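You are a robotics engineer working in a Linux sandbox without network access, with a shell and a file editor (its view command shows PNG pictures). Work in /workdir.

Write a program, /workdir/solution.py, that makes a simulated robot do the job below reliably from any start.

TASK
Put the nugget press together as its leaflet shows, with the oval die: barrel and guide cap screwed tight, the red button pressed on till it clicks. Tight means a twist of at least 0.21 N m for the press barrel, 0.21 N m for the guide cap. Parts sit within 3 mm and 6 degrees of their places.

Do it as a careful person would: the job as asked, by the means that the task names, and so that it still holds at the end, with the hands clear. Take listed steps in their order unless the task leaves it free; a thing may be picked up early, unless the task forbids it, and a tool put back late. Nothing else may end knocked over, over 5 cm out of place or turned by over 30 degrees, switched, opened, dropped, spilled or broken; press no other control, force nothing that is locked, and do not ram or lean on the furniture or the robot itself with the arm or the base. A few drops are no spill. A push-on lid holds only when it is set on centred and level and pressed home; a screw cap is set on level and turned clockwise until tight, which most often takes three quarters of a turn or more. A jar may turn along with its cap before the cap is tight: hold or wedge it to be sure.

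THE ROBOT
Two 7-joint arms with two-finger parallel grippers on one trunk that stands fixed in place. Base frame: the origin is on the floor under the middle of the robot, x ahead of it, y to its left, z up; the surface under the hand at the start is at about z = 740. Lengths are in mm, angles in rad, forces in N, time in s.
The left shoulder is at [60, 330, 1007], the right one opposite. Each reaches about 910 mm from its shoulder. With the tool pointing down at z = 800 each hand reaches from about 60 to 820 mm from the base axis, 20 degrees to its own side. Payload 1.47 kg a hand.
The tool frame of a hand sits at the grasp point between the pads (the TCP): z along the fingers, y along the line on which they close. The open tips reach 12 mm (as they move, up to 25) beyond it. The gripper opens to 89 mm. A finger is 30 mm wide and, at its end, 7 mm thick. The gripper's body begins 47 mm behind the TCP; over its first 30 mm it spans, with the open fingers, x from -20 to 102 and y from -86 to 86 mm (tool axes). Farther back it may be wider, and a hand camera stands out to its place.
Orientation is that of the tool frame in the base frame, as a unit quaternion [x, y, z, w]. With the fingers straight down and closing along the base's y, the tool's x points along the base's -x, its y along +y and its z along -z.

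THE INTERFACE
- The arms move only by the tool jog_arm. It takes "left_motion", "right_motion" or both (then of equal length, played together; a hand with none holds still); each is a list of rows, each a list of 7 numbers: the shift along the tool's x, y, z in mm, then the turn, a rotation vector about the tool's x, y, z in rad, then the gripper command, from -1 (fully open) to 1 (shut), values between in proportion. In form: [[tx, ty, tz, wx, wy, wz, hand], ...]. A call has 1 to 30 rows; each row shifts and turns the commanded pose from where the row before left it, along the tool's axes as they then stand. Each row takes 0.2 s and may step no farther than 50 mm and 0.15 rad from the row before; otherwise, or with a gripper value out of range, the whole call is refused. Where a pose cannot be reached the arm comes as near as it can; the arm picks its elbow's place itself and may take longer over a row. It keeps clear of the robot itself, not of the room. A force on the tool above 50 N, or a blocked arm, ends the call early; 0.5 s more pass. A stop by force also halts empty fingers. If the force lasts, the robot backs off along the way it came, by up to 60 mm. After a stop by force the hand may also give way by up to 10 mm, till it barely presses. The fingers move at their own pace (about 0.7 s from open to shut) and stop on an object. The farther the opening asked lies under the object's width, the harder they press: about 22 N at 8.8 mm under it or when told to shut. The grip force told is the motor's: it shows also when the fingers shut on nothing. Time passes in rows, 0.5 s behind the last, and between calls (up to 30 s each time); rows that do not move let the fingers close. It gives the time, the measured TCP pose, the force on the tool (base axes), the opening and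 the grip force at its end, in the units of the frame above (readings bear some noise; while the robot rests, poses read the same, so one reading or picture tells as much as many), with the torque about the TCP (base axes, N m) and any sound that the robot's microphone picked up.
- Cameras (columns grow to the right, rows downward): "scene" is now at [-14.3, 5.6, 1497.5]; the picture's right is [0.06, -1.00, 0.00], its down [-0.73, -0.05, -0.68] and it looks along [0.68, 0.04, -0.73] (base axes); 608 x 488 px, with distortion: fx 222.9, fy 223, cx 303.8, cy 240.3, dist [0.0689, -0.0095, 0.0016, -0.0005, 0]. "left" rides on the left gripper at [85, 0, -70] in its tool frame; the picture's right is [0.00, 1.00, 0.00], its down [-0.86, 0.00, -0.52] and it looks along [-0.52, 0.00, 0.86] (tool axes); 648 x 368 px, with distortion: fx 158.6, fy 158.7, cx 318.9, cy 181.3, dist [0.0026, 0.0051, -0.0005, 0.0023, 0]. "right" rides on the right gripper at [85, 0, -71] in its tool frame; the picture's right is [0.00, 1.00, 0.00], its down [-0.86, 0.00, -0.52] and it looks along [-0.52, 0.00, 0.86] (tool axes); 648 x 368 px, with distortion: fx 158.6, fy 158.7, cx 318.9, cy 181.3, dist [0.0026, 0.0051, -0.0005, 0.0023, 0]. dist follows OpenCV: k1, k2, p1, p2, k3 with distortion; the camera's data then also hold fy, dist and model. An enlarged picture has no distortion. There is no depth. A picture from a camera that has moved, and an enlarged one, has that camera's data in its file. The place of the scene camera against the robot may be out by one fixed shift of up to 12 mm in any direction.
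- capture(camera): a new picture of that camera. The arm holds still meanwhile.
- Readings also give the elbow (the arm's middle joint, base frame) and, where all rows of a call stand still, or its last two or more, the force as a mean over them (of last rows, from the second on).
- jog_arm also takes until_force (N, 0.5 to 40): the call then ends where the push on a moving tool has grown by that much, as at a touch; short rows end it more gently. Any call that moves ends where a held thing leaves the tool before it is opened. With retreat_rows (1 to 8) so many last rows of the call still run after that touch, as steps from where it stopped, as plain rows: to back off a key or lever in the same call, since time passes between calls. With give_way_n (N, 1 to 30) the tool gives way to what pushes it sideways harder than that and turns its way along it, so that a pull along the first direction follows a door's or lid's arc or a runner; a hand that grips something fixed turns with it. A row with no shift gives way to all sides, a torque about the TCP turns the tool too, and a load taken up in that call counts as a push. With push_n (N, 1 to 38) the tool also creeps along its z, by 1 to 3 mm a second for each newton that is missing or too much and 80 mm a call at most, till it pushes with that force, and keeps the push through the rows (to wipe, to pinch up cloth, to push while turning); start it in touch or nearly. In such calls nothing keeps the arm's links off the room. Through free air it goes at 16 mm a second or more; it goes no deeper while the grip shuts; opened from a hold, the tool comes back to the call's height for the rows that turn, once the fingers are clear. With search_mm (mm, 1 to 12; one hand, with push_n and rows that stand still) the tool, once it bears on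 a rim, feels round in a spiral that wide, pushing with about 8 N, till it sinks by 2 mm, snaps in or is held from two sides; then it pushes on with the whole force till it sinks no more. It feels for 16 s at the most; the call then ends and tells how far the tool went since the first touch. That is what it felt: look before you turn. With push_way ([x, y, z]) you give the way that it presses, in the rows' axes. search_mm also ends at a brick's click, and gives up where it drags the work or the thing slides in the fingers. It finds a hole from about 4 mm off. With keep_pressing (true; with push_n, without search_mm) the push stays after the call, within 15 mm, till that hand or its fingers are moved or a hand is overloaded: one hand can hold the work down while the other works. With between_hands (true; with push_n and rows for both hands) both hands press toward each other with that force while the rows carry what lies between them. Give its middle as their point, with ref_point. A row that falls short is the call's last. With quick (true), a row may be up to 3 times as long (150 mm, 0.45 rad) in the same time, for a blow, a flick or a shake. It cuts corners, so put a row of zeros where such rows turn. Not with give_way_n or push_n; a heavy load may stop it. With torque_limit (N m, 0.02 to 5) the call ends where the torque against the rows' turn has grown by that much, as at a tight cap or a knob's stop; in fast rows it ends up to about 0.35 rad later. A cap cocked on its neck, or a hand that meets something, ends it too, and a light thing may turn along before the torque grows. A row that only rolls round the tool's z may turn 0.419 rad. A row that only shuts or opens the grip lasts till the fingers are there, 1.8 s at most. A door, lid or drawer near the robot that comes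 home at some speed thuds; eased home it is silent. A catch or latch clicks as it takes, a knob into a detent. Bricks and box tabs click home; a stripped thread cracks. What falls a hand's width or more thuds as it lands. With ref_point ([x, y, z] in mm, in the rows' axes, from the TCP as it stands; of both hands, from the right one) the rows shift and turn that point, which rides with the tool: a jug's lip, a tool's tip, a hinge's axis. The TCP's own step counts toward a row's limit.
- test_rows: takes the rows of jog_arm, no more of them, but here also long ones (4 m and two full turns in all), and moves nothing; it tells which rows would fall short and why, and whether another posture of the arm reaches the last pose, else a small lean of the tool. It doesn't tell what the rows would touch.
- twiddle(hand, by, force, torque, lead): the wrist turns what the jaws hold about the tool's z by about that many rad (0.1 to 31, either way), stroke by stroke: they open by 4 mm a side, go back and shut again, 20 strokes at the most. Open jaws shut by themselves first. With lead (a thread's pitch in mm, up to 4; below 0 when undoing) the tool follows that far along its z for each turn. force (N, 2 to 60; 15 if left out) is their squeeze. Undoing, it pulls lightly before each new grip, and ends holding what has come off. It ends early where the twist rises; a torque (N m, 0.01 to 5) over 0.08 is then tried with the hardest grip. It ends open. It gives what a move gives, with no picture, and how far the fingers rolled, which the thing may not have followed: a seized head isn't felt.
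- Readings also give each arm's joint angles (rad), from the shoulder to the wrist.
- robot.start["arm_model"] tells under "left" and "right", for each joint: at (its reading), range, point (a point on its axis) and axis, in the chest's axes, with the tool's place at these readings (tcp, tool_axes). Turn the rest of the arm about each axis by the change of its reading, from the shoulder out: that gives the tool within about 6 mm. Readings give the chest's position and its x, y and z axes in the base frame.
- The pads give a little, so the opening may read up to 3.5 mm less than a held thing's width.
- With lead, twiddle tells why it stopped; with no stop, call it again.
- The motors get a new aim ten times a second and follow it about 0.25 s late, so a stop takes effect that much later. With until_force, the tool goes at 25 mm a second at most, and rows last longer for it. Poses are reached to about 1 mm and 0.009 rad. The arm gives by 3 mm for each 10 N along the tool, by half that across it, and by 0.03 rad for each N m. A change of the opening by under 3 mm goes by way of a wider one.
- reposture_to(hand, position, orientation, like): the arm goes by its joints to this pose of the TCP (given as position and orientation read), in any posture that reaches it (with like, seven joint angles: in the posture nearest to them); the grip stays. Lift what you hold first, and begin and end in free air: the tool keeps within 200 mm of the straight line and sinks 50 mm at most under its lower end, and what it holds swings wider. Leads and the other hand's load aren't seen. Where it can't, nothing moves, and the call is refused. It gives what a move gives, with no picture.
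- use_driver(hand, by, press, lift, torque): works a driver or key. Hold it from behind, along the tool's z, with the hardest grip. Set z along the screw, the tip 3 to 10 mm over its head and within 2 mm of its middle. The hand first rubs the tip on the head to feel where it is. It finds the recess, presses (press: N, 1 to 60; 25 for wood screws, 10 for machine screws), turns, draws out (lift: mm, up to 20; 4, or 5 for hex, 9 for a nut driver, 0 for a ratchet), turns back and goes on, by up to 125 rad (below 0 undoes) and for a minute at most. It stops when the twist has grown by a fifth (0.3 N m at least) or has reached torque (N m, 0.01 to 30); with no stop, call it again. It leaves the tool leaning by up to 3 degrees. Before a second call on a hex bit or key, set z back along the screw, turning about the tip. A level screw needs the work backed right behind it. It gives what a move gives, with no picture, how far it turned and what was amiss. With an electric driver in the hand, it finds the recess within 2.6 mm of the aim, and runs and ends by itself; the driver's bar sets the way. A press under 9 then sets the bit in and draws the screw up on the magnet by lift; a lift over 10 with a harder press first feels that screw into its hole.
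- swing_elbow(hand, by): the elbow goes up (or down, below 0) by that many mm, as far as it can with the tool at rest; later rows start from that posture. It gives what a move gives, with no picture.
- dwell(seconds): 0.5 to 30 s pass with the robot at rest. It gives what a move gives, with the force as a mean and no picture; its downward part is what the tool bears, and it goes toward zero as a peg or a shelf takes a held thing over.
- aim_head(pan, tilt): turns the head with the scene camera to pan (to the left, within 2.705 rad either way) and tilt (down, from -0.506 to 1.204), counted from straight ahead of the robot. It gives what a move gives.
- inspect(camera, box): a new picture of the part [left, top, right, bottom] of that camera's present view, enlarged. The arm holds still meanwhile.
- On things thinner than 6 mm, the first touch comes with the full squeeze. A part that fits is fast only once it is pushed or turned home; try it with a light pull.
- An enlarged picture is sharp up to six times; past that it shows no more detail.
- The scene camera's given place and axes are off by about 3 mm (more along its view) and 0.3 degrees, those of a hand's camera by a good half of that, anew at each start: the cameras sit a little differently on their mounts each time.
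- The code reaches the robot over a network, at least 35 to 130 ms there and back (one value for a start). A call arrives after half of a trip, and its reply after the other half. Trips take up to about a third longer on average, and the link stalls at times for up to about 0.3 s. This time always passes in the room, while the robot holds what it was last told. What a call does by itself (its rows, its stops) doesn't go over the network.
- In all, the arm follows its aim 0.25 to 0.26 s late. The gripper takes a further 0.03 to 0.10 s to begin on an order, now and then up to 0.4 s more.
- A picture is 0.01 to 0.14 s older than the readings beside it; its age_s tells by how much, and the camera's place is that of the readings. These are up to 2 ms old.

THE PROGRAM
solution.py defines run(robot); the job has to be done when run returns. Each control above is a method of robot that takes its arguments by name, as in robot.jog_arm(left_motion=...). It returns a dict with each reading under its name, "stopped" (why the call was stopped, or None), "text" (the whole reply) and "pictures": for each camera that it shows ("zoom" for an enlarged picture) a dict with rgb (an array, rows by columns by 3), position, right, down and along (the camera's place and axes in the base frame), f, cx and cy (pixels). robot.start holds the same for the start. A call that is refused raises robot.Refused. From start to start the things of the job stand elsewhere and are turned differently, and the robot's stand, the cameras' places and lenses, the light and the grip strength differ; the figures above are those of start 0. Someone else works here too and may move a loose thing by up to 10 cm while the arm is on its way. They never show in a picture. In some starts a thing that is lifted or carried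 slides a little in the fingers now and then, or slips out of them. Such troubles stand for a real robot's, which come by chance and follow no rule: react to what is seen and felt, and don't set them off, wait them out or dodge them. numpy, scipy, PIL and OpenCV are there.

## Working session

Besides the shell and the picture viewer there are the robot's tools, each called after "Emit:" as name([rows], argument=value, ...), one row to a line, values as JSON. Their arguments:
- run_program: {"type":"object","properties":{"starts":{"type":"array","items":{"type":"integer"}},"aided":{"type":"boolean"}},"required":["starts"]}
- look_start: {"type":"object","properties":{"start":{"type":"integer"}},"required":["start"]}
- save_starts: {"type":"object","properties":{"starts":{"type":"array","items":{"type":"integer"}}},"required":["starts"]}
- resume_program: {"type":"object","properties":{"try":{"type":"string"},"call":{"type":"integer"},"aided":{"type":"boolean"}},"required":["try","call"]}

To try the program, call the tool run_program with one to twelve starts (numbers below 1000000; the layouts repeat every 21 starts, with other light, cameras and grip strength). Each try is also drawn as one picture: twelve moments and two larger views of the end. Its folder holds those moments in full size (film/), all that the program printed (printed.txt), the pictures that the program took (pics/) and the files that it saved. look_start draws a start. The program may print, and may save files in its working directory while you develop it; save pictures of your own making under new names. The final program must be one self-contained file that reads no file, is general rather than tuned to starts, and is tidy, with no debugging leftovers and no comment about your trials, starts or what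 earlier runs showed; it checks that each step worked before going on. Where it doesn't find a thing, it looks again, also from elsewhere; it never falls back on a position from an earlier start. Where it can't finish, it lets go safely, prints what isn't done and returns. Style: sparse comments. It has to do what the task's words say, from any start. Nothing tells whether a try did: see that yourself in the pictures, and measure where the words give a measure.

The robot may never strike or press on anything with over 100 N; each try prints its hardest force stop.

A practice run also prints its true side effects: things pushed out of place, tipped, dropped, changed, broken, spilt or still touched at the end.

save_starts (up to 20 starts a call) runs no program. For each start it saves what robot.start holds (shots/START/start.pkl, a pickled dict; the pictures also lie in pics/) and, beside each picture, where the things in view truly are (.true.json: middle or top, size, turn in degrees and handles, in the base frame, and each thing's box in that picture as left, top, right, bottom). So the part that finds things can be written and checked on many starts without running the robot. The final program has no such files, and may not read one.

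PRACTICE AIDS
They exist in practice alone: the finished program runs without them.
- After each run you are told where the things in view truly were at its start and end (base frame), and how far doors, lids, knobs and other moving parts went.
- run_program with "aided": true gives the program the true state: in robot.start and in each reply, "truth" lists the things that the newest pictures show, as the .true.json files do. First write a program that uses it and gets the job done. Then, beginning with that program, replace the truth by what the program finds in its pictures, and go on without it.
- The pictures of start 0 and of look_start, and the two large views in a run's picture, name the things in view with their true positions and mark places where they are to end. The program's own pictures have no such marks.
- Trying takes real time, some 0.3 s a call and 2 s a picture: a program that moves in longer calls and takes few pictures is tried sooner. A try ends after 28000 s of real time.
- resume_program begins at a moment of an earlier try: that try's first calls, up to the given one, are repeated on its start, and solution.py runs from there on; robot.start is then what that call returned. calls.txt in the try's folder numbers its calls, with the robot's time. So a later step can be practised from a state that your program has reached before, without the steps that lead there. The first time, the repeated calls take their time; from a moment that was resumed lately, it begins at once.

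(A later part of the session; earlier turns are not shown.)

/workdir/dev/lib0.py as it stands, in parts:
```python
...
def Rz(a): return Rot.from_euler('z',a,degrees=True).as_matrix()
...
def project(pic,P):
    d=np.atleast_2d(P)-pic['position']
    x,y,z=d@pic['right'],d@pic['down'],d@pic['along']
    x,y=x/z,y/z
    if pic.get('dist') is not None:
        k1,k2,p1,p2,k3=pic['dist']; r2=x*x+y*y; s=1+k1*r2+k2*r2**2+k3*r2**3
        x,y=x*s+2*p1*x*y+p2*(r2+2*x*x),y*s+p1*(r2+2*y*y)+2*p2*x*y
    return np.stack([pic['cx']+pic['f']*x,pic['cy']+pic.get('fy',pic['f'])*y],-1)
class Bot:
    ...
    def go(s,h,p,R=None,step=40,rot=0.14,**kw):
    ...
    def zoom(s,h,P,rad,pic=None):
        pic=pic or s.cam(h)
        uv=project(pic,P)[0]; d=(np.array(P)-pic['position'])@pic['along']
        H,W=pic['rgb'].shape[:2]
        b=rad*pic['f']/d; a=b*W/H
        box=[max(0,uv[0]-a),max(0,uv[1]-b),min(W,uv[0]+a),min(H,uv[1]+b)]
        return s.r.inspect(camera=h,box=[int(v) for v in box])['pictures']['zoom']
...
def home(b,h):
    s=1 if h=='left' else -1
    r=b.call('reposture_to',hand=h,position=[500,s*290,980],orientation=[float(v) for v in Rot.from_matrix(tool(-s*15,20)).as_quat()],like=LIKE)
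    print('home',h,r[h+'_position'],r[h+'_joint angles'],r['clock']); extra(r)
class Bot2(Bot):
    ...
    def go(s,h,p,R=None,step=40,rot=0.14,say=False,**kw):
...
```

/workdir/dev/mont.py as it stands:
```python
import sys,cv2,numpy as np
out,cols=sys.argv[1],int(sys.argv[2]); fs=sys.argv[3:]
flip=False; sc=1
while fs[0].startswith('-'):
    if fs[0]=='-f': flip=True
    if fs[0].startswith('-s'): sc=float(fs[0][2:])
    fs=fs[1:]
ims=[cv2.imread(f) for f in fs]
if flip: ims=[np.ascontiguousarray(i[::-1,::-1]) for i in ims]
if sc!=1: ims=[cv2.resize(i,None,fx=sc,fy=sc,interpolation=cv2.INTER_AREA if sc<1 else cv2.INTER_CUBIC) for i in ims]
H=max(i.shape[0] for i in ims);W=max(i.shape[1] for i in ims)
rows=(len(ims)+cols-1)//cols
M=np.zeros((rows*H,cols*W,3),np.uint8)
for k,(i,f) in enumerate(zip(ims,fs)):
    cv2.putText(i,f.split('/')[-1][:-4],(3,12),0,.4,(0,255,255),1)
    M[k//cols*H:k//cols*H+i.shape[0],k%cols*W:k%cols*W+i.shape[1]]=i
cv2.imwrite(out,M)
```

```bash
cd /workdir
cat > dev/t1.py <<'E'
def run(robot):
    b=Bot2(robot)
    ring=np.array([723,30,790.])
    def view(h,P,az,lean,up,back,rad):
        R=tool(az,lean); u=Rz(az)@[1,0,0]
        b.go(h,np.array(P)+[0,0,up]-back*u,R); b.zoom(h,P,rad)
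    for h,s in (('left',1),('right',-1)):
        home(b,h); b.cmd[h]=(np.array([500,s*290,980.]),tool(-s*15,20)); b.go(h,[400,s*480,1000])
    for box in ([190,170,330,282],[280,170,420,282],[200,150,420,326]): robot.inspect(camera='scene',box=box)
    h='left'
    view(h,ring,-25,35,200,120,80); view(h,ring,35,35,95,10,70); view(h,ring,-25,35,70,0,70); view(h,ring,-80,35,95,10,70);view(h,ring,-25,55,90,90,70)
    b.go(h,[600,150,1000],tool(-20,35)); b.zoom(h,[660,180,740],170)
    for P,rad in (([608,189,758],40),([704,158,790],45),([735,253,780],60)):
        for az,lean,up,back in ((-15,35,150,0),(20,50,130,90)): view(h,P,az,lean,up,back,rad)
    b.go(h,[400,480,1000],tool(-15,20))
    h='right'
    view(h,ring,25,35,200,120,80); view(h,ring,-25,35,95,10,70); view(h,ring,25,35,70,0,70); view(h,ring,75,35,95,10,70)
    b.go(h,[600,-130,1000],tool(20,35)); b.zoom(h,[660,-140,740],170)
    for P,rad in (([722,-132,755],70),([691,-207,750],65),([584,-89,755],42),([603,-159,750],22),([559,-181,750],22)):
        for az,lean,up,back in ((0,35,90,0),(35,50,80,80)): view(h,P,az,lean,up,back,rad)
E
cat dev/lib0.py dev/t1.py > solution.py
mkdir -p src; cat > src/a_geom.py <<'E'
"""Assembles the nugget press: pan, oval die, barrel, piston, cap, sleeve, handle, button.

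Things are found by fitting edge models to enlarged pictures. The press stands too far away for an
upright hand, so the hands work leaning forward, with their cameras looking down on what they hold.
Lengths are in mm and angles in degrees.
"""
import itertools

import cv2
import numpy as np
from scipy.spatial.transform import Rotation

TABLE = 740.0
UP = np.array([0.0, 0.0, 1.0])
SIDE = {"left": 1, "right": -1}


# ---------------------------------------------------------------- poses

def shift(x=0.0, y=0.0, z=0.0):
    pose = np.eye(4)
    pose[:3, 3] = x, y, z
    return pose


def spin(rotvec):
    pose = np.eye(4)
    pose[:3, :3] = Rotation.from_rotvec(rotvec, degrees=True).as_matrix()
    return pose


def yaw(angle):
    return spin([0, 0, angle])


def pitch(angle):
    return spin([0, angle, 0])


def inv(pose):
    return np.linalg.inv(pose)


def place(pose):
    return pose[:3, 3].copy()


def carry(pose, points):
    return np.asarray(points, float) @ pose[:3, :3].T + pose[:3, 3]


def about(point, turn):
    return shift(*point) @ turn @ shift(*-np.asarray(point, float))


def heading(pose):
    return np.degrees(np.arctan2(pose[1, 0], pose[0, 0]))


def tilt(pose):
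    return np.degrees(np.arccos(np.clip(pose[2, 2], -1, 1)))


def turn_between(a, b):
    return Rotation.from_matrix(a[:3, :3].T @ b[:3, :3]).as_rotvec(degrees=True)


def blend(a, b, share):
    pose = a @ spin(turn_between(a, b) * share)
    pose[:3, 3] = place(a) + (place(b) - place(a)) * share
    return pose


def wrap(angle, period=360):
    return (angle + period / 2) % period - period / 2


def norm(vectors):
    return np.linalg.norm(vectors, axis=-1)


def unit(vectors):
    return vectors / np.maximum(norm(vectors), 1e-9)[..., None]


# ---------------------------------------------------------------- shapes
# A shape has a signed distance and edges: rows of point, tangent and the radius it is rounded by.

def loop(outline, z, spacing, radius=0.0):
    closed = np.vstack([outline, outline[:1]])
    along = np.r_[0, np.cumsum(norm(np.diff(closed, axis=0)))]
    at = np.linspace(0, along[-1], max(16, int(along[-1] / spacing)), endpoint=False)

    def sample(s):
        s = s % along[-1]
        return np.c_[np.interp(s, along, closed[:, 0]), np.interp(s, along, closed[:, 1]), np.full(len(s), z)]

    return np.c_[sample(at), unit(sample(at + 0.5) - sample(at - 0.5)), np.full(len(at), radius)]


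def ellipse(a, b):
    t = np.linspace(0, 2 * np.pi, 180, endpoint=False)
    return np.c_[a * np.cos(t), b * np.sin(t)]


def extruded(flat, z, z0, z1):
    high = np.abs(z - (z0 + z1) / 2) - (z1 - z0) / 2
    return np.minimum(np.maximum(flat, high), 0) + np.hypot(np.maximum(flat, 0), np.maximum(high, 0))


class Lathe:
    """A closed (radius, height) profile, turned. Corners listed in `faint` give no edge."""

    def __init__(self, *profile, faint=()):
        self.profile, self.faint = np.array(profile, float), faint

    def distance(self, p):
        r, z = np.hypot(p[..., 0], p[..., 1]), p[..., 2]
        least, inside = np.inf, False
        for (r0, z0), (r1, z1) in zip(self.profile, np.roll(self.profile, -1, 0)):
            if r0 == r1 == 0:
                continue
            t = np.clip(((r - r0) * (r1 - r0) + (z - z0) * (z1 - z0)) / ((r1 - r0) ** 2 + (z1 - z0) ** 2), 0, 1)
            least = np.minimum(least, np.hypot(r - r0 - t * (r1 - r0), z - z0 - t * (z1 - z0)))
            if z0 != z1:
                inside = inside ^ (((z0 > z) != (z1 > z)) & (r < r0 + (z - z0) * (r1 - r0) / (z1 - z0)))
        return np.where(inside, -least, least)

    def edges(self, spacing):
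        rows = [loop(ellipse(r, r), z, spacing) for i, (r, z) in enumerate(self.profile)
                if r > 0 and i not in self.faint]
        for (r0, z0), (r1, z1) in zip(self.profile, self.profile[1:]):
            if r0 == r1 > 0 and z1 > z0:
                rows += [[[0, 0, z, 0, 0, 1, r0]] for z in np.arange(z0 + spacing / 2, z1, spacing)]
        return np.vstack(rows)


class Slab:
    """A box with its upright corners rounded by `corner` and all edges by `fillet`."""

    def __init__(self, x, y, z, corner=0.0, fillet=0.0):
        self.middle = np.array([np.mean(x), np.mean(y)])
        self.corner, self.fillet, self.z = max(corner, fillet), fillet, z
        self.core = np.array([np.ptp(x), np.ptp(y)]) / 2 - self.corner

    def distance(self, p):
        q = np.abs(p[..., :2] - self.middle) - self.core
        flat = norm(np.maximum(q, 0)) + np.minimum(q.max(-1), 0) - self.corner + self.fillet
        return extruded(flat, p[..., 2], self.z[0] + self.fillet, self.z[1] - self.fillet) - self.fillet

    def edges(self, spacing):
        t = np.radians(np.arange(2.5, 360, 5))
        ring = np.c_[np.cos(t), np.sin(t)]
        outline = self.middle + np.sign(ring) * self.core + ring * (self.corner - self.fillet + 1e-3)
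        return np.vstack([loop(outline, z, spacing, self.fillet)
                          for z in (self.z[0] + self.fillet, self.z[1] - self.fillet)])


class Bore:
    """An upright hole of elliptic section."""

    def __init__(self, a, b, z):
        self.a, self.b, self.z = a, b, z

    def distance(self, p):
        flat = (np.hypot(p[..., 0] / self.a, p[..., 1] / self.b) - 1) * min(self.a, self.b)
        return extruded(flat, p[..., 2], self.z[0] - 2, self.z[1] + 2)

    def edges(self, spacing):
        return np.vstack([loop(ellipse(self.a, self.b), z, spacing / 2) for z in self.z])


class Thing:
    """A rigid thing; its origin lies on its axis, at its foot. `paint` gives colours at points of its skin."""

    def __init__(self, name, solids, holes=(), paint=(), period=0, spacing=3.0):
        self.name, self.solids, self.holes, self.period = name, solids, holes, period
        self.paint = [(colour, np.array(points, float)) for colour, points in paint]
        edges = np.vstack([shape.edges(spacing) for shape in (*solids, *holes)])
        rounded = edges[edges[:, 6] > 0]
        self.edges = np.vstack([edges, rounded * [1, 1, 1, 1, 1, 1, -1]])
        reach = np.abs(edges[:, 6:]) * np.sqrt(1 - np.minimum(edges[:, 3:6] ** 2, 1))
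        self.low, self.high = (edges[:, :3] - reach).min(0), (edges[:, :3] + reach).max(0)
        self.middle, self.radius = (self.low + self.high) / 2, norm(self.high - self.low) / 2

    def distance(self, p):
        d = np.min([solid.distance(p) for solid in self.solids], 0)
        for hole in self.holes:
            d = np.maximum(d, -hole.distance(p))
        return d


def dots(radius, z, count=12):
    t = np.linspace(0, 2 * np.pi, count, endpoint=False)
    return [(radius * np.cos(a), radius * np.sin(a), z) for a in t]


def lattice(xs, ys, zs):
    return np.array(list(itertools.product(xs, ys, zs)), float)

E
cat > src/b_models.py <<'E'

# ---------------------------------------------------------------- the kit

STAND = Thing("stand", [
    Lathe((22, 46), (39.5, 46), (41.5, 48), (41.5, 62), (39.5, 64), (29.3, 64), (28.3, 63), (28.3, 56), (27, 56),
          (27, 50), (22, 50), faint=(1, 6, 7)),
    Slab((-75, 55), (-65, 65), (0, 14), 14, 2),
    Slab((-15, 15), (40.5, 55), (12, 60), 2, 2), Slab((-15, 15), (-55, -40.5), (12, 60), 2, 2)],
    paint=[("red", dots(35, 64) + list(lattice([-62, -50], [-52, 52], [14])))], period=360, spacing=4)
PAN = Thing("catch pan", [Slab((-42, 42), (-38, 38), (0, 21), 8), Slab((-61, -42), (-12, 12), (19, 20)),
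                          Slab((-69, -61), (-14, 14), (7, 23), 1.5, 1.5)],
            [Slab((-41, 41), (-37, 37), (1, 40), 7)],
            [("black", lattice([-66, -64], [-9, 0, 9], [23])), ("steel", lattice([-20, 20], [-20, 20], [1]))], 360)
DIE = Thing("oval die", [Lathe((0, 0), (26.3, 0), (26.3, 6), (0, 6))], [Bore(19.5, 13, (0, 6))],
            [("yellow", dots(23, 6))], 180)
BOARD = Thing("die board", [Slab((-85, 85), (-36, 36), (0, 8), 1, 1), Slab((-80, 80), (15, 21), (7, 15)),
                            Slab((-80, 80), (-21, -15), (7, 15))],
              paint=[("wood", lattice([-75, 0, 75], [-30, 30], [8]))], period=180, spacing=6)
BARREL = Thing("barrel", [Lathe((25, 0), (27.5, 0), (27.5, 8), (29.3, 10), (29.3, 24), (27.6, 26), (27.6, 65),
                                (26.8, 66), (25, 66), faint=(2, 3, 6))],
               paint=[("steel", dots(26, 66) + dots(27.6, 45))])
PISTON = Thing("piston", [Lathe((0, 0), (24, 0), (24, 14), (5, 14), (5, 120.5), (3.5, 122), (0, 122), faint=(3,))],
               paint=[("white", dots(17, 14))])
CAP = Thing("guide cap", [Lathe((28.3, 0), (31.5, 0), (31.5, 12), (30, 14), (16.5, 14), (16.5, 25.3), (15.8, 26),
                                (5.6, 26), (5.6, 9), (28.3, 9), faint=(4, 5))],
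            paint=[("black", dots(24, 14) + dots(11, 26))])
SLEEVE = Thing("sleeve", [Lathe((6.6, 0), (9.25, 0), (9.25, 14), (6.6, 14), (5.6, 13), (5.6, 1))],
               paint=[("green", dots(8, 14) + dots(9.25, 7))], spacing=1.5)
HANDLE = Thing("handle", [Slab((-54, 54), (-11, 11), (0, 14), 8, 2)], [Bore(5.8, 5.8, (0, 14))],
               [("wood", lattice([-44, -28, -12, 12, 28, 44], [-5, 5], [14]))], 180)
BUTTON = Thing("button", [Lathe((5.5, 0), (10.4, 0), (10.4, 12.5), (8, 16), (0, 16), (0, 10), (5.5, 10))],
               paint=[("red", dots(5, 16, 6) + dots(10.4, 6))], spacing=1.5)


def tip_depth(opening):
    return np.interp(opening, [20, 40, 60, 75, 89], [25, 23.5, 20, 16.5, 12])


def finger_boxes(opening):
    y, z = opening / 2, tip_depth(opening)
    half = [((-15, 15), (y, y + 7), (z - 38, z)), ((-9, 9), (y + 7, y + 14), (z - 40, z - 7)),
            ((-14, 14), (y + 1, y + 22), (z - 56, z - 38)), ((-8, 8), (y + 14, y + 43), (z - 85, z - 48))]
    return half + [(x, (-y[1], -y[0]), z) for x, y, z in half]


PALM = [((-22, 22), (-46, 46), (-80, -47)), ((-36, 36), (-46, 46), (-150, -80))]
CAMERA_AND_WRIST = [((66, 103), (-15, 15), (-100, -55)), ((-45, 45), (-45, 45), (-290, -150))]

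E
cat > src/c_vision.py <<'E'

# ---------------------------------------------------------------- seeing

def pixel(picture, local):
    """Where points given in a camera's own axes fall in its full, distorted picture."""
    x, y = (local[..., :2] / local[..., 2:]).T
    k1, k2, p1, p2, k3 = picture["dist"]
    r2 = x * x + y * y
    gain = 1 + r2 * (k1 + r2 * (k2 + r2 * k3))
    x, y = x * gain + 2 * p1 * x * y + p2 * (r2 + 2 * x * x), y * gain + 2 * p2 * x * y + p1 * (r2 + 2 * y * y)
    return np.array([picture["cx"] + picture["f"] * x, picture["cy"] + picture["f"] * y]).T


def camera_pose(picture):
    pose = shift(*picture["position"])
    pose[:3, :3] = Rotation.from_matrix(np.c_[picture["right"], picture["down"], picture["along"]]).as_matrix()
    return pose


def ramp(value, start, full):
    return np.clip((value - start) / (full - start), 0, 1)


class View:
    """An enlarged picture, with its camera's corrected pose and the hands that may hide things in it."""

    def __init__(self, picture, camera, mount_error, grey, hands=()):
        self.camera, self.grey, self.hands = camera, grey, hands
        self.stated = camera_pose(picture)
        self.pose = self.stated @ mount_error
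        self.f, self.centre = picture["f"], np.array([picture["cx"], picture["cy"]])
        self.rgb = np.asarray(picture["rgb"], np.float32)
        self.size = np.array(self.rgb.shape[1::-1])
        self.log = np.log(self.rgb + 25)
        self.smooth = cv2.GaussianBlur(self.log, (0, 0), 0.8)
        self.maps = {}

    def project(self, points):
        local = (points - self.pose[:3, 3]) @ self.pose[:3, :3]
        return local[..., :2] / np.maximum(local[..., 2:], 1) * self.f + self.centre

    def scale(self, point):
        return self.f / max((point - self.pose[:3, 3]) @ self.pose[:3, 2], 1)

    def shows(self, uv, border=3):
        return np.all((uv >= border) & (uv < self.size - border - 1), -1)

    def lookup(self, image, uv, *layer):
        u, v = np.moveaxis(np.clip(uv + 0.5, 0, self.size - 1).astype(np.int32), -1, 0)
        return image[(*layer, v, u)]

    def colour(self, name):
        if name not in self.maps:
            rgb = cv2.GaussianBlur(self.rgb, (0, 0), 1.2) / self.grey
            hue, sat, val = cv2.split(cv2.cvtColor(rgb.astype(np.float32), cv2.COLOR_RGB2HSV))

            def tint(middle, width, least):
                return ramp(np.abs(wrap(hue - middle)), width + 8, width) * ramp(sat, least - 0.12, least)

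            pale = ramp(sat, 0.42, 0.28)
            self.maps.update(red=tint(0, 10, 0.4), green=tint(135, 35, 0.27), yellow=tint(44, 12, 0.36),
                             wood=tint(32, 10, 0.3), steel=pale, white=pale * ramp(val, 0.85, 1.15),
                             black=ramp(val, 0.85, 0.6) * ramp(sat, 0.6, 0.45))
        return self.maps[name]

    def edge_maps(self, blur):
        """For eight directions: how much each pixel looks like an edge that runs across that direction."""
        blur = 2.0 ** round(np.log2(max(blur, 1)))
        if blur not in self.maps:
            gx, gy = (cv2.Sobel(self.smooth, cv2.CV_32F, *d) / 8 for d in ((1, 0), (0, 1)))
            slopes = np.array([norm(gx * np.cos(a) + gy * np.sin(a)) for a in np.arange(8) * np.pi / 8], np.float32)
            strength = slopes / (slopes + 0.03)
            strength = np.maximum(strength - np.roll(strength, 4, 0), 0)
            spread = np.ones((int(blur) // 2 * 2 + 1,) * 2, np.uint8)
            self.maps[blur] = np.array([cv2.GaussianBlur(cv2.dilate(s, spread), (0, 0), blur / 2) for s in strength])
        return self.maps[blur]

    def hidden(self, points, things, own=None):
        """Which points lie behind a hand or behind one of the (thing, pose) pairs."""
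        eye = place(self.pose)
        rays = unit(eye - points)
        blocked = np.zeros(len(points), bool)
        for tool, opening in self.hands:
            start, way = carry(inv(tool), points)[:, None], (rays @ tool[:3, :3])[:, None] + 1e-9
            boxes = np.array(finger_boxes(opening) + PALM)
            ends = (boxes[..., 0] - 0.8 - start) / way, (boxes[..., 1] + 0.8 - start) / way
            enter, leave = np.minimum(*ends).max(-1), np.maximum(*ends).min(-1)
            blocked |= np.any((leave > np.maximum(enter, 0)) & (enter < norm(eye - points)[:, None]), 1)
        for thing, pose in things:
            back = inv(pose)
            start, way = carry(back, points), rays @ pose[:3, :3]
            nearest = np.maximum(np.sum((thing.middle - start) * way, 1), 0)
            todo = np.flatnonzero(~blocked & (norm(start + way * nearest[:, None] - thing.middle) < thing.radius))
            gone = np.maximum(nearest - thing.radius, 0)
            margin = -0.2 if thing is own else 0.3
            gone += 0 if thing is own else 1.5
            while len(todo):
                d = thing.distance(start[todo] + way[todo] * gone[todo, None])
                blocked[todo[d < margin]] = True
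                gone[todo] += np.maximum(d, 0.8)
                todo = todo[(d >= margin) & (gone[todo] < nearest[todo] + thing.radius)]
        return blocked

    def outline(self, thing, pose, others=(), every=1):
        """The visible edge points of a thing, with their pixels and their normals in the picture."""
        edges = thing.edges[::every]
        points, tangents = carry(pose, edges[:, :3]), edges[:, 3:6] @ pose[:3, :3].T
        across = np.cross(tangents, unit(points - place(self.pose)))
        points = points + unit(across) * edges[:, 6:]
        uv = self.project(points)
        keep = np.flatnonzero(self.shows(uv) & (norm(across) > 0.15) & (points[:, 2] > TABLE - 1.5))
        keep = keep[~self.hidden(points[keep], [(thing, pose), *others], thing)]
        run = unit(self.project(points[keep] + 0.1 * tangents[keep]) - uv[keep])
        return points[keep], uv[keep], np.c_[-run[:, 1], run[:, 0]]

    def nearest_edges(self, uv, normals, reach):
        """How far along its normal each pixel is from the best edge near it, and how clear that edge is."""
        steps = np.arange(-np.ceil(reach) - 1.5, np.ceil(reach) + 1.6, 0.5)
        profile = 0
        for side in (-2, 0, 2):
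            at = uv[:, None] + normals[:, None] * steps[:, None] + side * (normals[:, None, ::-1] * [1, -1])
            profile = profile + cv2.remap(self.smooth, at.astype(np.float32), None, cv2.INTER_LINEAR,
                                          borderMode=cv2.BORDER_REPLICATE) / 3
        slope, steps = norm(profile[:, 2:] - profile[:, :-2]), steps[1:-1]
        before, here, after = slope[:, :-2], slope[:, 1:-1], slope[:, 2:]
        clear = np.where((here >= before) & (here > after), here ** 2 / (here ** 2 + 0.025 ** 2), 0)
        pick = np.arange(len(uv)), np.argmax(clear * np.exp(-(steps[1:-1] / reach) ** 2), 1)
        nudge = 0.25 * (before - after)[pick] / np.minimum((before - 2 * here + after)[pick], -1e-6)
        return steps[1:-1][pick[1]] + np.clip(nudge, -0.5, 0.5), clear[pick]

    def pull(self, thing, pose, others, reach):
        """Edge points, the way in space that each is measured along, their misses in mm and their weights."""
        points, uv, normals = self.outline(thing, pose, others)
        if not len(points):
            return points, points, np.zeros(0), np.zeros(0)
        scale = self.scale(points.mean(0))
        reach = max(reach * scale, 1.5)
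        miss, clear = self.nearest_edges(uv, normals, reach)
        ways = np.stack([np.sum((self.project(points + 0.1 * axis) - uv) * normals, 1) for axis in np.eye(3)], 1)
        weight = clear / (1 + (2.5 * miss / reach) ** 2) ** 2 / (0.25 ** 2 + (1 / scale) ** 2)
        return points, ways / 0.1 / scale, miss / scale, weight

    def painted(self, thing, pose, others=(), offsets=np.zeros((1, 3))):
        """The share of a thing's visible skin that has the right colour, at each of the offsets."""
        share = np.ones(len(offsets))
        for name, points in thing.paint:
            points = carry(pose, points)
            points = points[~self.hidden(points + 0.5 * unit(place(self.pose) - points), [(thing, pose), *others], thing)]
            if len(points):
                share *= self.lookup(self.colour(name), self.project(points + offsets[:, None])).mean(1)
        return share

    def scan(self, thing, pose, offsets, grain, others=()):
        """How well a thing matches the picture when it is shifted by each of the offsets."""
        score = self.painted(thing, pose, others, offsets)
        worth = np.flatnonzero(score > 0.3)
        points, _, normals = self.outline(thing, pose, others, 3) if len(worth) else ([], [], [])
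        result = np.zeros(len(offsets))
        if len(points) >= 8:
            bins = np.round(np.arctan2(normals[:, 1], normals[:, 0]) / np.pi * 8).astype(int) % 8
            maps = self.edge_maps(grain * self.scale(points.mean(0)))
            uv = self.project(points + offsets[worth, None])
            hits = self.lookup(maps, uv, bins) * self.shows(uv)
            result[worth] = hits.sum(1) / (len(points) + 6) * (0.5 + 0.5 * score[worth])
        return result

    def match(self, thing, pose, others=()):
        """From 0 to 1: how much of a thing's outline lies on edges, given that its colour is there."""
        points, uv, normals = self.outline(thing, pose, others)
        if len(points) < 15:
            return 0.0
        near = max(0.3 * self.scale(points.mean(0)), 0.8)
        miss, clear = self.nearest_edges(uv, normals, 1.5 * near)
        return float(np.sum(clear * (np.abs(miss) < near)) / (len(points) + 10)
                     * ramp(self.painted(thing, pose, others)[0], 0.1, 0.6))


def sensitivity(points, ways, frame):
    """How each measure changes with shifts along, and turns about, the axes of a frame."""
    axes = frame[:3, :3]
    return np.c_[ways @ axes, np.radians(np.cross(points - place(frame), ways) @ axes)]


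def nudged(frame, step):
    return frame @ shift(*step[:3]) @ spin(step[3:])


def refine(views, thing, pose, slack, others=(), axes=None, reaches=(2.5, 1.5, 0.9, 0.5, 0.5)):
    """Fits a thing's pose. `slack` tells how far it may be out along and about the axes (the base's by default)."""
    prior, total = np.diag(1 / np.maximum(slack, 1e-3) ** 2), np.zeros(6)
    for reach in reaches:
        frame = np.eye(4) if axes is None else axes.copy()
        frame[:3, 3] = carry(pose, thing.middle)
        normal, rhs = prior.copy(), -prior @ total
        for view in views:
            points, ways, miss, weight = view.pull(thing, pose, others, reach)
            rows = sensitivity(points, ways, frame)
            normal += (rows.T * weight) @ rows
            rhs += (rows.T * weight) @ miss
        step = np.linalg.solve(normal, rhs)
        total += step
        pose = nudged(frame, step) @ inv(frame) @ pose
    return pose


FLAT = np.array([5.0, 5, 0, 0, 0, 8])


def search(view, thing, rests, middle, span, others=(), keep=4):
    """The best (match, pose) of a thing within `span` (x, y) of `middle`; `rests` are its poses at the origin."""
    cell, grain = 90.0, 2.0
    counts = np.maximum(np.round(2 * np.asarray(span) / cell), 1).astype(int)
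    half = np.asarray(span) / counts
    offsets = lattice(*(np.arange(-h, h + grain, grain) for h in half), [0])
    found = []
    for i, j in itertools.product(*map(range, counts)):
        centre = shift(*(middle[:2] - span + half * (2 * np.array([i, j]) + 1)))
        for rest in rests:
            pose = centre @ rest
            if not view.shows(view.project(carry(pose, thing.middle) + offsets[::37])).any():
                break
            scores = view.scan(thing, pose, offsets, grain, others if counts.max() == 1 else ())
            if scores.max() > 0:
                found.append((scores.max(), shift(*offsets[scores.argmax()]) @ pose))
    found.sort(key=lambda item: -item[0])
    tried, best = [], (0.0, None)
    for _, pose in found:
        if len(tried) == keep:
            break
        if sum(norm(place(pose) - place(other)) < 10 for other in tried) < 2:
            tried.append(pose)
            pose = refine([view], thing, pose, FLAT if thing.period or tilt(pose) > 5 else FLAT * [1, 1, 1, 1, 1, 0], others)
            best = max(best, (view.match(thing, pose, others), pose), key=lambda item: item[0])
    return best


def upright(thing, z=TABLE, near=None, within=180):
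    if not thing.period:
        return [shift(z=z)]
    within, step = min(within, thing.period / 2), min(12.0, 280 / thing.radius)
    angles = np.linspace(-within, within, int(2 * within / step) + 2)
    return [shift(z=z) @ yaw(angle + (near or 0)) for angle in angles]


def calibrate(views, thing, pose, errors):
    """Fits the thing's place on the table together with the mounting errors of the cameras that saw it."""
    cameras = sorted({view.camera for view in views})
    slack = np.r_[FLAT * 4, np.tile([2.5, 2.5, 2.5, 0.25, 0.25, 0.25], len(cameras))]
    prior = np.diag(1 / np.maximum(slack, 1e-3) ** 2)
    own = {}
    for view in views:
        match, rough = search(view, thing, [shift(z=pose[2, 3]) @ yaw(heading(pose))], place(pose), (12, 12))
        if match > 0:
            own[view] = refine([view], thing, rough, [5, 5, 3, 0.4, 0.4, 3])
    if not own:
        return None
    for reach in (1.0, 1.0, 0.7, 0.5, 0.5):
        state = np.r_[np.zeros(6), *(np.r_[place(errors[c]), turn_between(np.eye(4), errors[c])] for c in cameras)]
        normal, rhs = prior.copy(), -prior @ state
        for view in views:
            if view not in own:
                continue
            seen = pose if own[view] is None else own[view]
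            points, ways, miss, weight = view.pull(thing, seen, (), reach)
            miss = miss + np.sum(ways * (points - carry(pose @ inv(seen), points)), 1)
            rows = np.zeros((len(points), len(slack)))
            column = 6 + 6 * cameras.index(view.camera)
            rows[:, :6] = sensitivity(points, ways, pose)
            rows[:, column:column + 6] = -sensitivity(points, ways, view.pose)
            normal += (rows.T * weight) @ rows
            rhs += (rows.T * weight) @ miss
        steps = np.linalg.solve(normal, rhs).reshape(-1, 6)
        pose = nudged(pose, steps[0])
        for camera, step in zip(cameras, steps[1:]):
            errors[camera] = nudged(errors[camera], step)
        for view in views:
            view.pose = view.stated @ errors[view.camera]
        own = dict.fromkeys(own)
    return pose

E
```

```text
(no output)
```

Emit:
run_program(starts=[0])

```text
start 0: the program ran to its end; ended at 72 s after 89 calls; force stops 0; side effects: none; picture: runs/013_start0/film.png
truly, at the start (base frame, mm): catch pan middle [722.0, -132.0, 751.0], turned -93.0 degrees; oval die middle [608.0, 189.0, 758.0], turned -57.0 degrees; press piston middle [735.0, 253.0, 801.0], turned -86.0 degrees; portion sleeve middle [559.0, -181.0, 747.0], turned 176.0 degrees; press handle middle [691.0, -207.0, 747.0], turned -6.0 degrees; press barrel middle [704.0, 158.0, 773.0], turned -88.0 degrees; guide cap middle [584.0, -89.0, 753.0], turned 85.0 degrees; handle button middle [603.0, -159.0, 748.0], turned 33.0 degrees; die board middle [598.0, 231.0, 747.0], turned -77.0 degrees; noodle die middle [588.0, 272.0, 758.0], turned -77.0 degrees; nugget press stand middle [713.0, 30.0, 772.0], turned -90.0 degrees; party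 box cover middle [628.0, -372.0, 757.0], turned 0.0 degrees; enamel pot cover middle [598.0, 440.0, 761.0], turned -90.0 degrees
truly, at the end (base frame, mm): catch pan middle [722.0, -132.0, 751.0], turned -93.0 degrees; oval die middle [608.0, 189.0, 758.0], turned -57.0 degrees; press piston middle [735.0, 253.0, 801.0], turned -86.0 degrees; portion sleeve middle [559.0, -181.0, 747.0], turned 176.0 degrees; press handle middle [691.0, -207.0, 747.0], turned -6.0 degrees; press barrel middle [704.0, 158.0, 773.0], turned -88.0 degrees; guide cap middle [584.0, -89.0, 753.0], turned 85.0 degrees; handle button middle [603.0, -159.0, 748.0], turned 33.0 degrees; party box cover middle [628.0, -372.0, 757.0], turned 0.0 degrees; gold divider middle [568.0, -507.0, 768.0], turned -90.0 degrees; enamel pot cover middle [598.0, 440.0, 761.0], turned -90.0 degrees; divider holder middle [568.0, -522.0, 749.0], turned -90.0 degrees; charcoal cartridge middle [588.0, 630.0, 761.0], turned -90.0 degrees; nugget press stand middle [713.0, 30.0, 772.0], turned -90.0 degrees; noodle die middle [588.0, 272.0, 758.0], turned -77.0 degrees; oil filter pot middle [723.0, 525.0, 790.0], turned -90.0 degrees
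home left [500.3, 290.3, 980.0] [0.152, -0.326, -0.08, 2.45, 0.059, 0.677, -0.232] 3.5
home right [500.1, -290.3, 979.8] [0.098, -0.326, -0.03, 2.45, 0.087, 0.677, -0.248] 8.5
go l [523.43 158.22 888.  ] -> [523.1 160.7 889.7] F [-0.2, 1.2, 0.5] T [-0.02, 0.02, -0.03] w 89.0 
go r [ 722. -132.  845.] -> [ 719.3 -132.   843.6] F [0.0, -0.1, -0.4] T [0.04, 0.04, 0.02] w 88.8 
go r [ 625.47 -252.89  830.  ] -> [ 624.8 -249.7  832.2] F [-0.3, 1.4, 0.1] T [-0.03, 0.01, -0.04] w 88.8
```

```bash
cd /workdir; R=$(ls -d runs/* | tail -1); echo $R; ls $R/pics/*zoom.png | xargs -n1 basename | tr '\n' ' '; python3 dev/mont.py /tmp/m1.png 5 -s0.55 $(ls $R/pics/*zoom.png | tail -n +4); python3 dev/mont.py /tmp/m2.png 3 $(ls $R/pics/*zoom.png | head -3)
```

```text
runs/013_start0
006_zoom.png 007_zoom.png 008_zoom.png 012_zoom.png 016_zoom.png 019_zoom.png 023_zoom.png 026_zoom.png 029_zoom.png 033_zoom.png 036_zoom.png 039_zoom.png 043_zoom.png 046_zoom.png 049_zoom.png 054_zoom.png 058_zoom.png 061_zoom.png 064_zoom.png 068_zoom.png 071_zoom.png 074_zoom.png 078_zoom.png 081_zoom.png 084_zoom.png 088_zoom.png 091_zoom.png 094_zoom.png 097_zoom.png 101_zoom.png 
```

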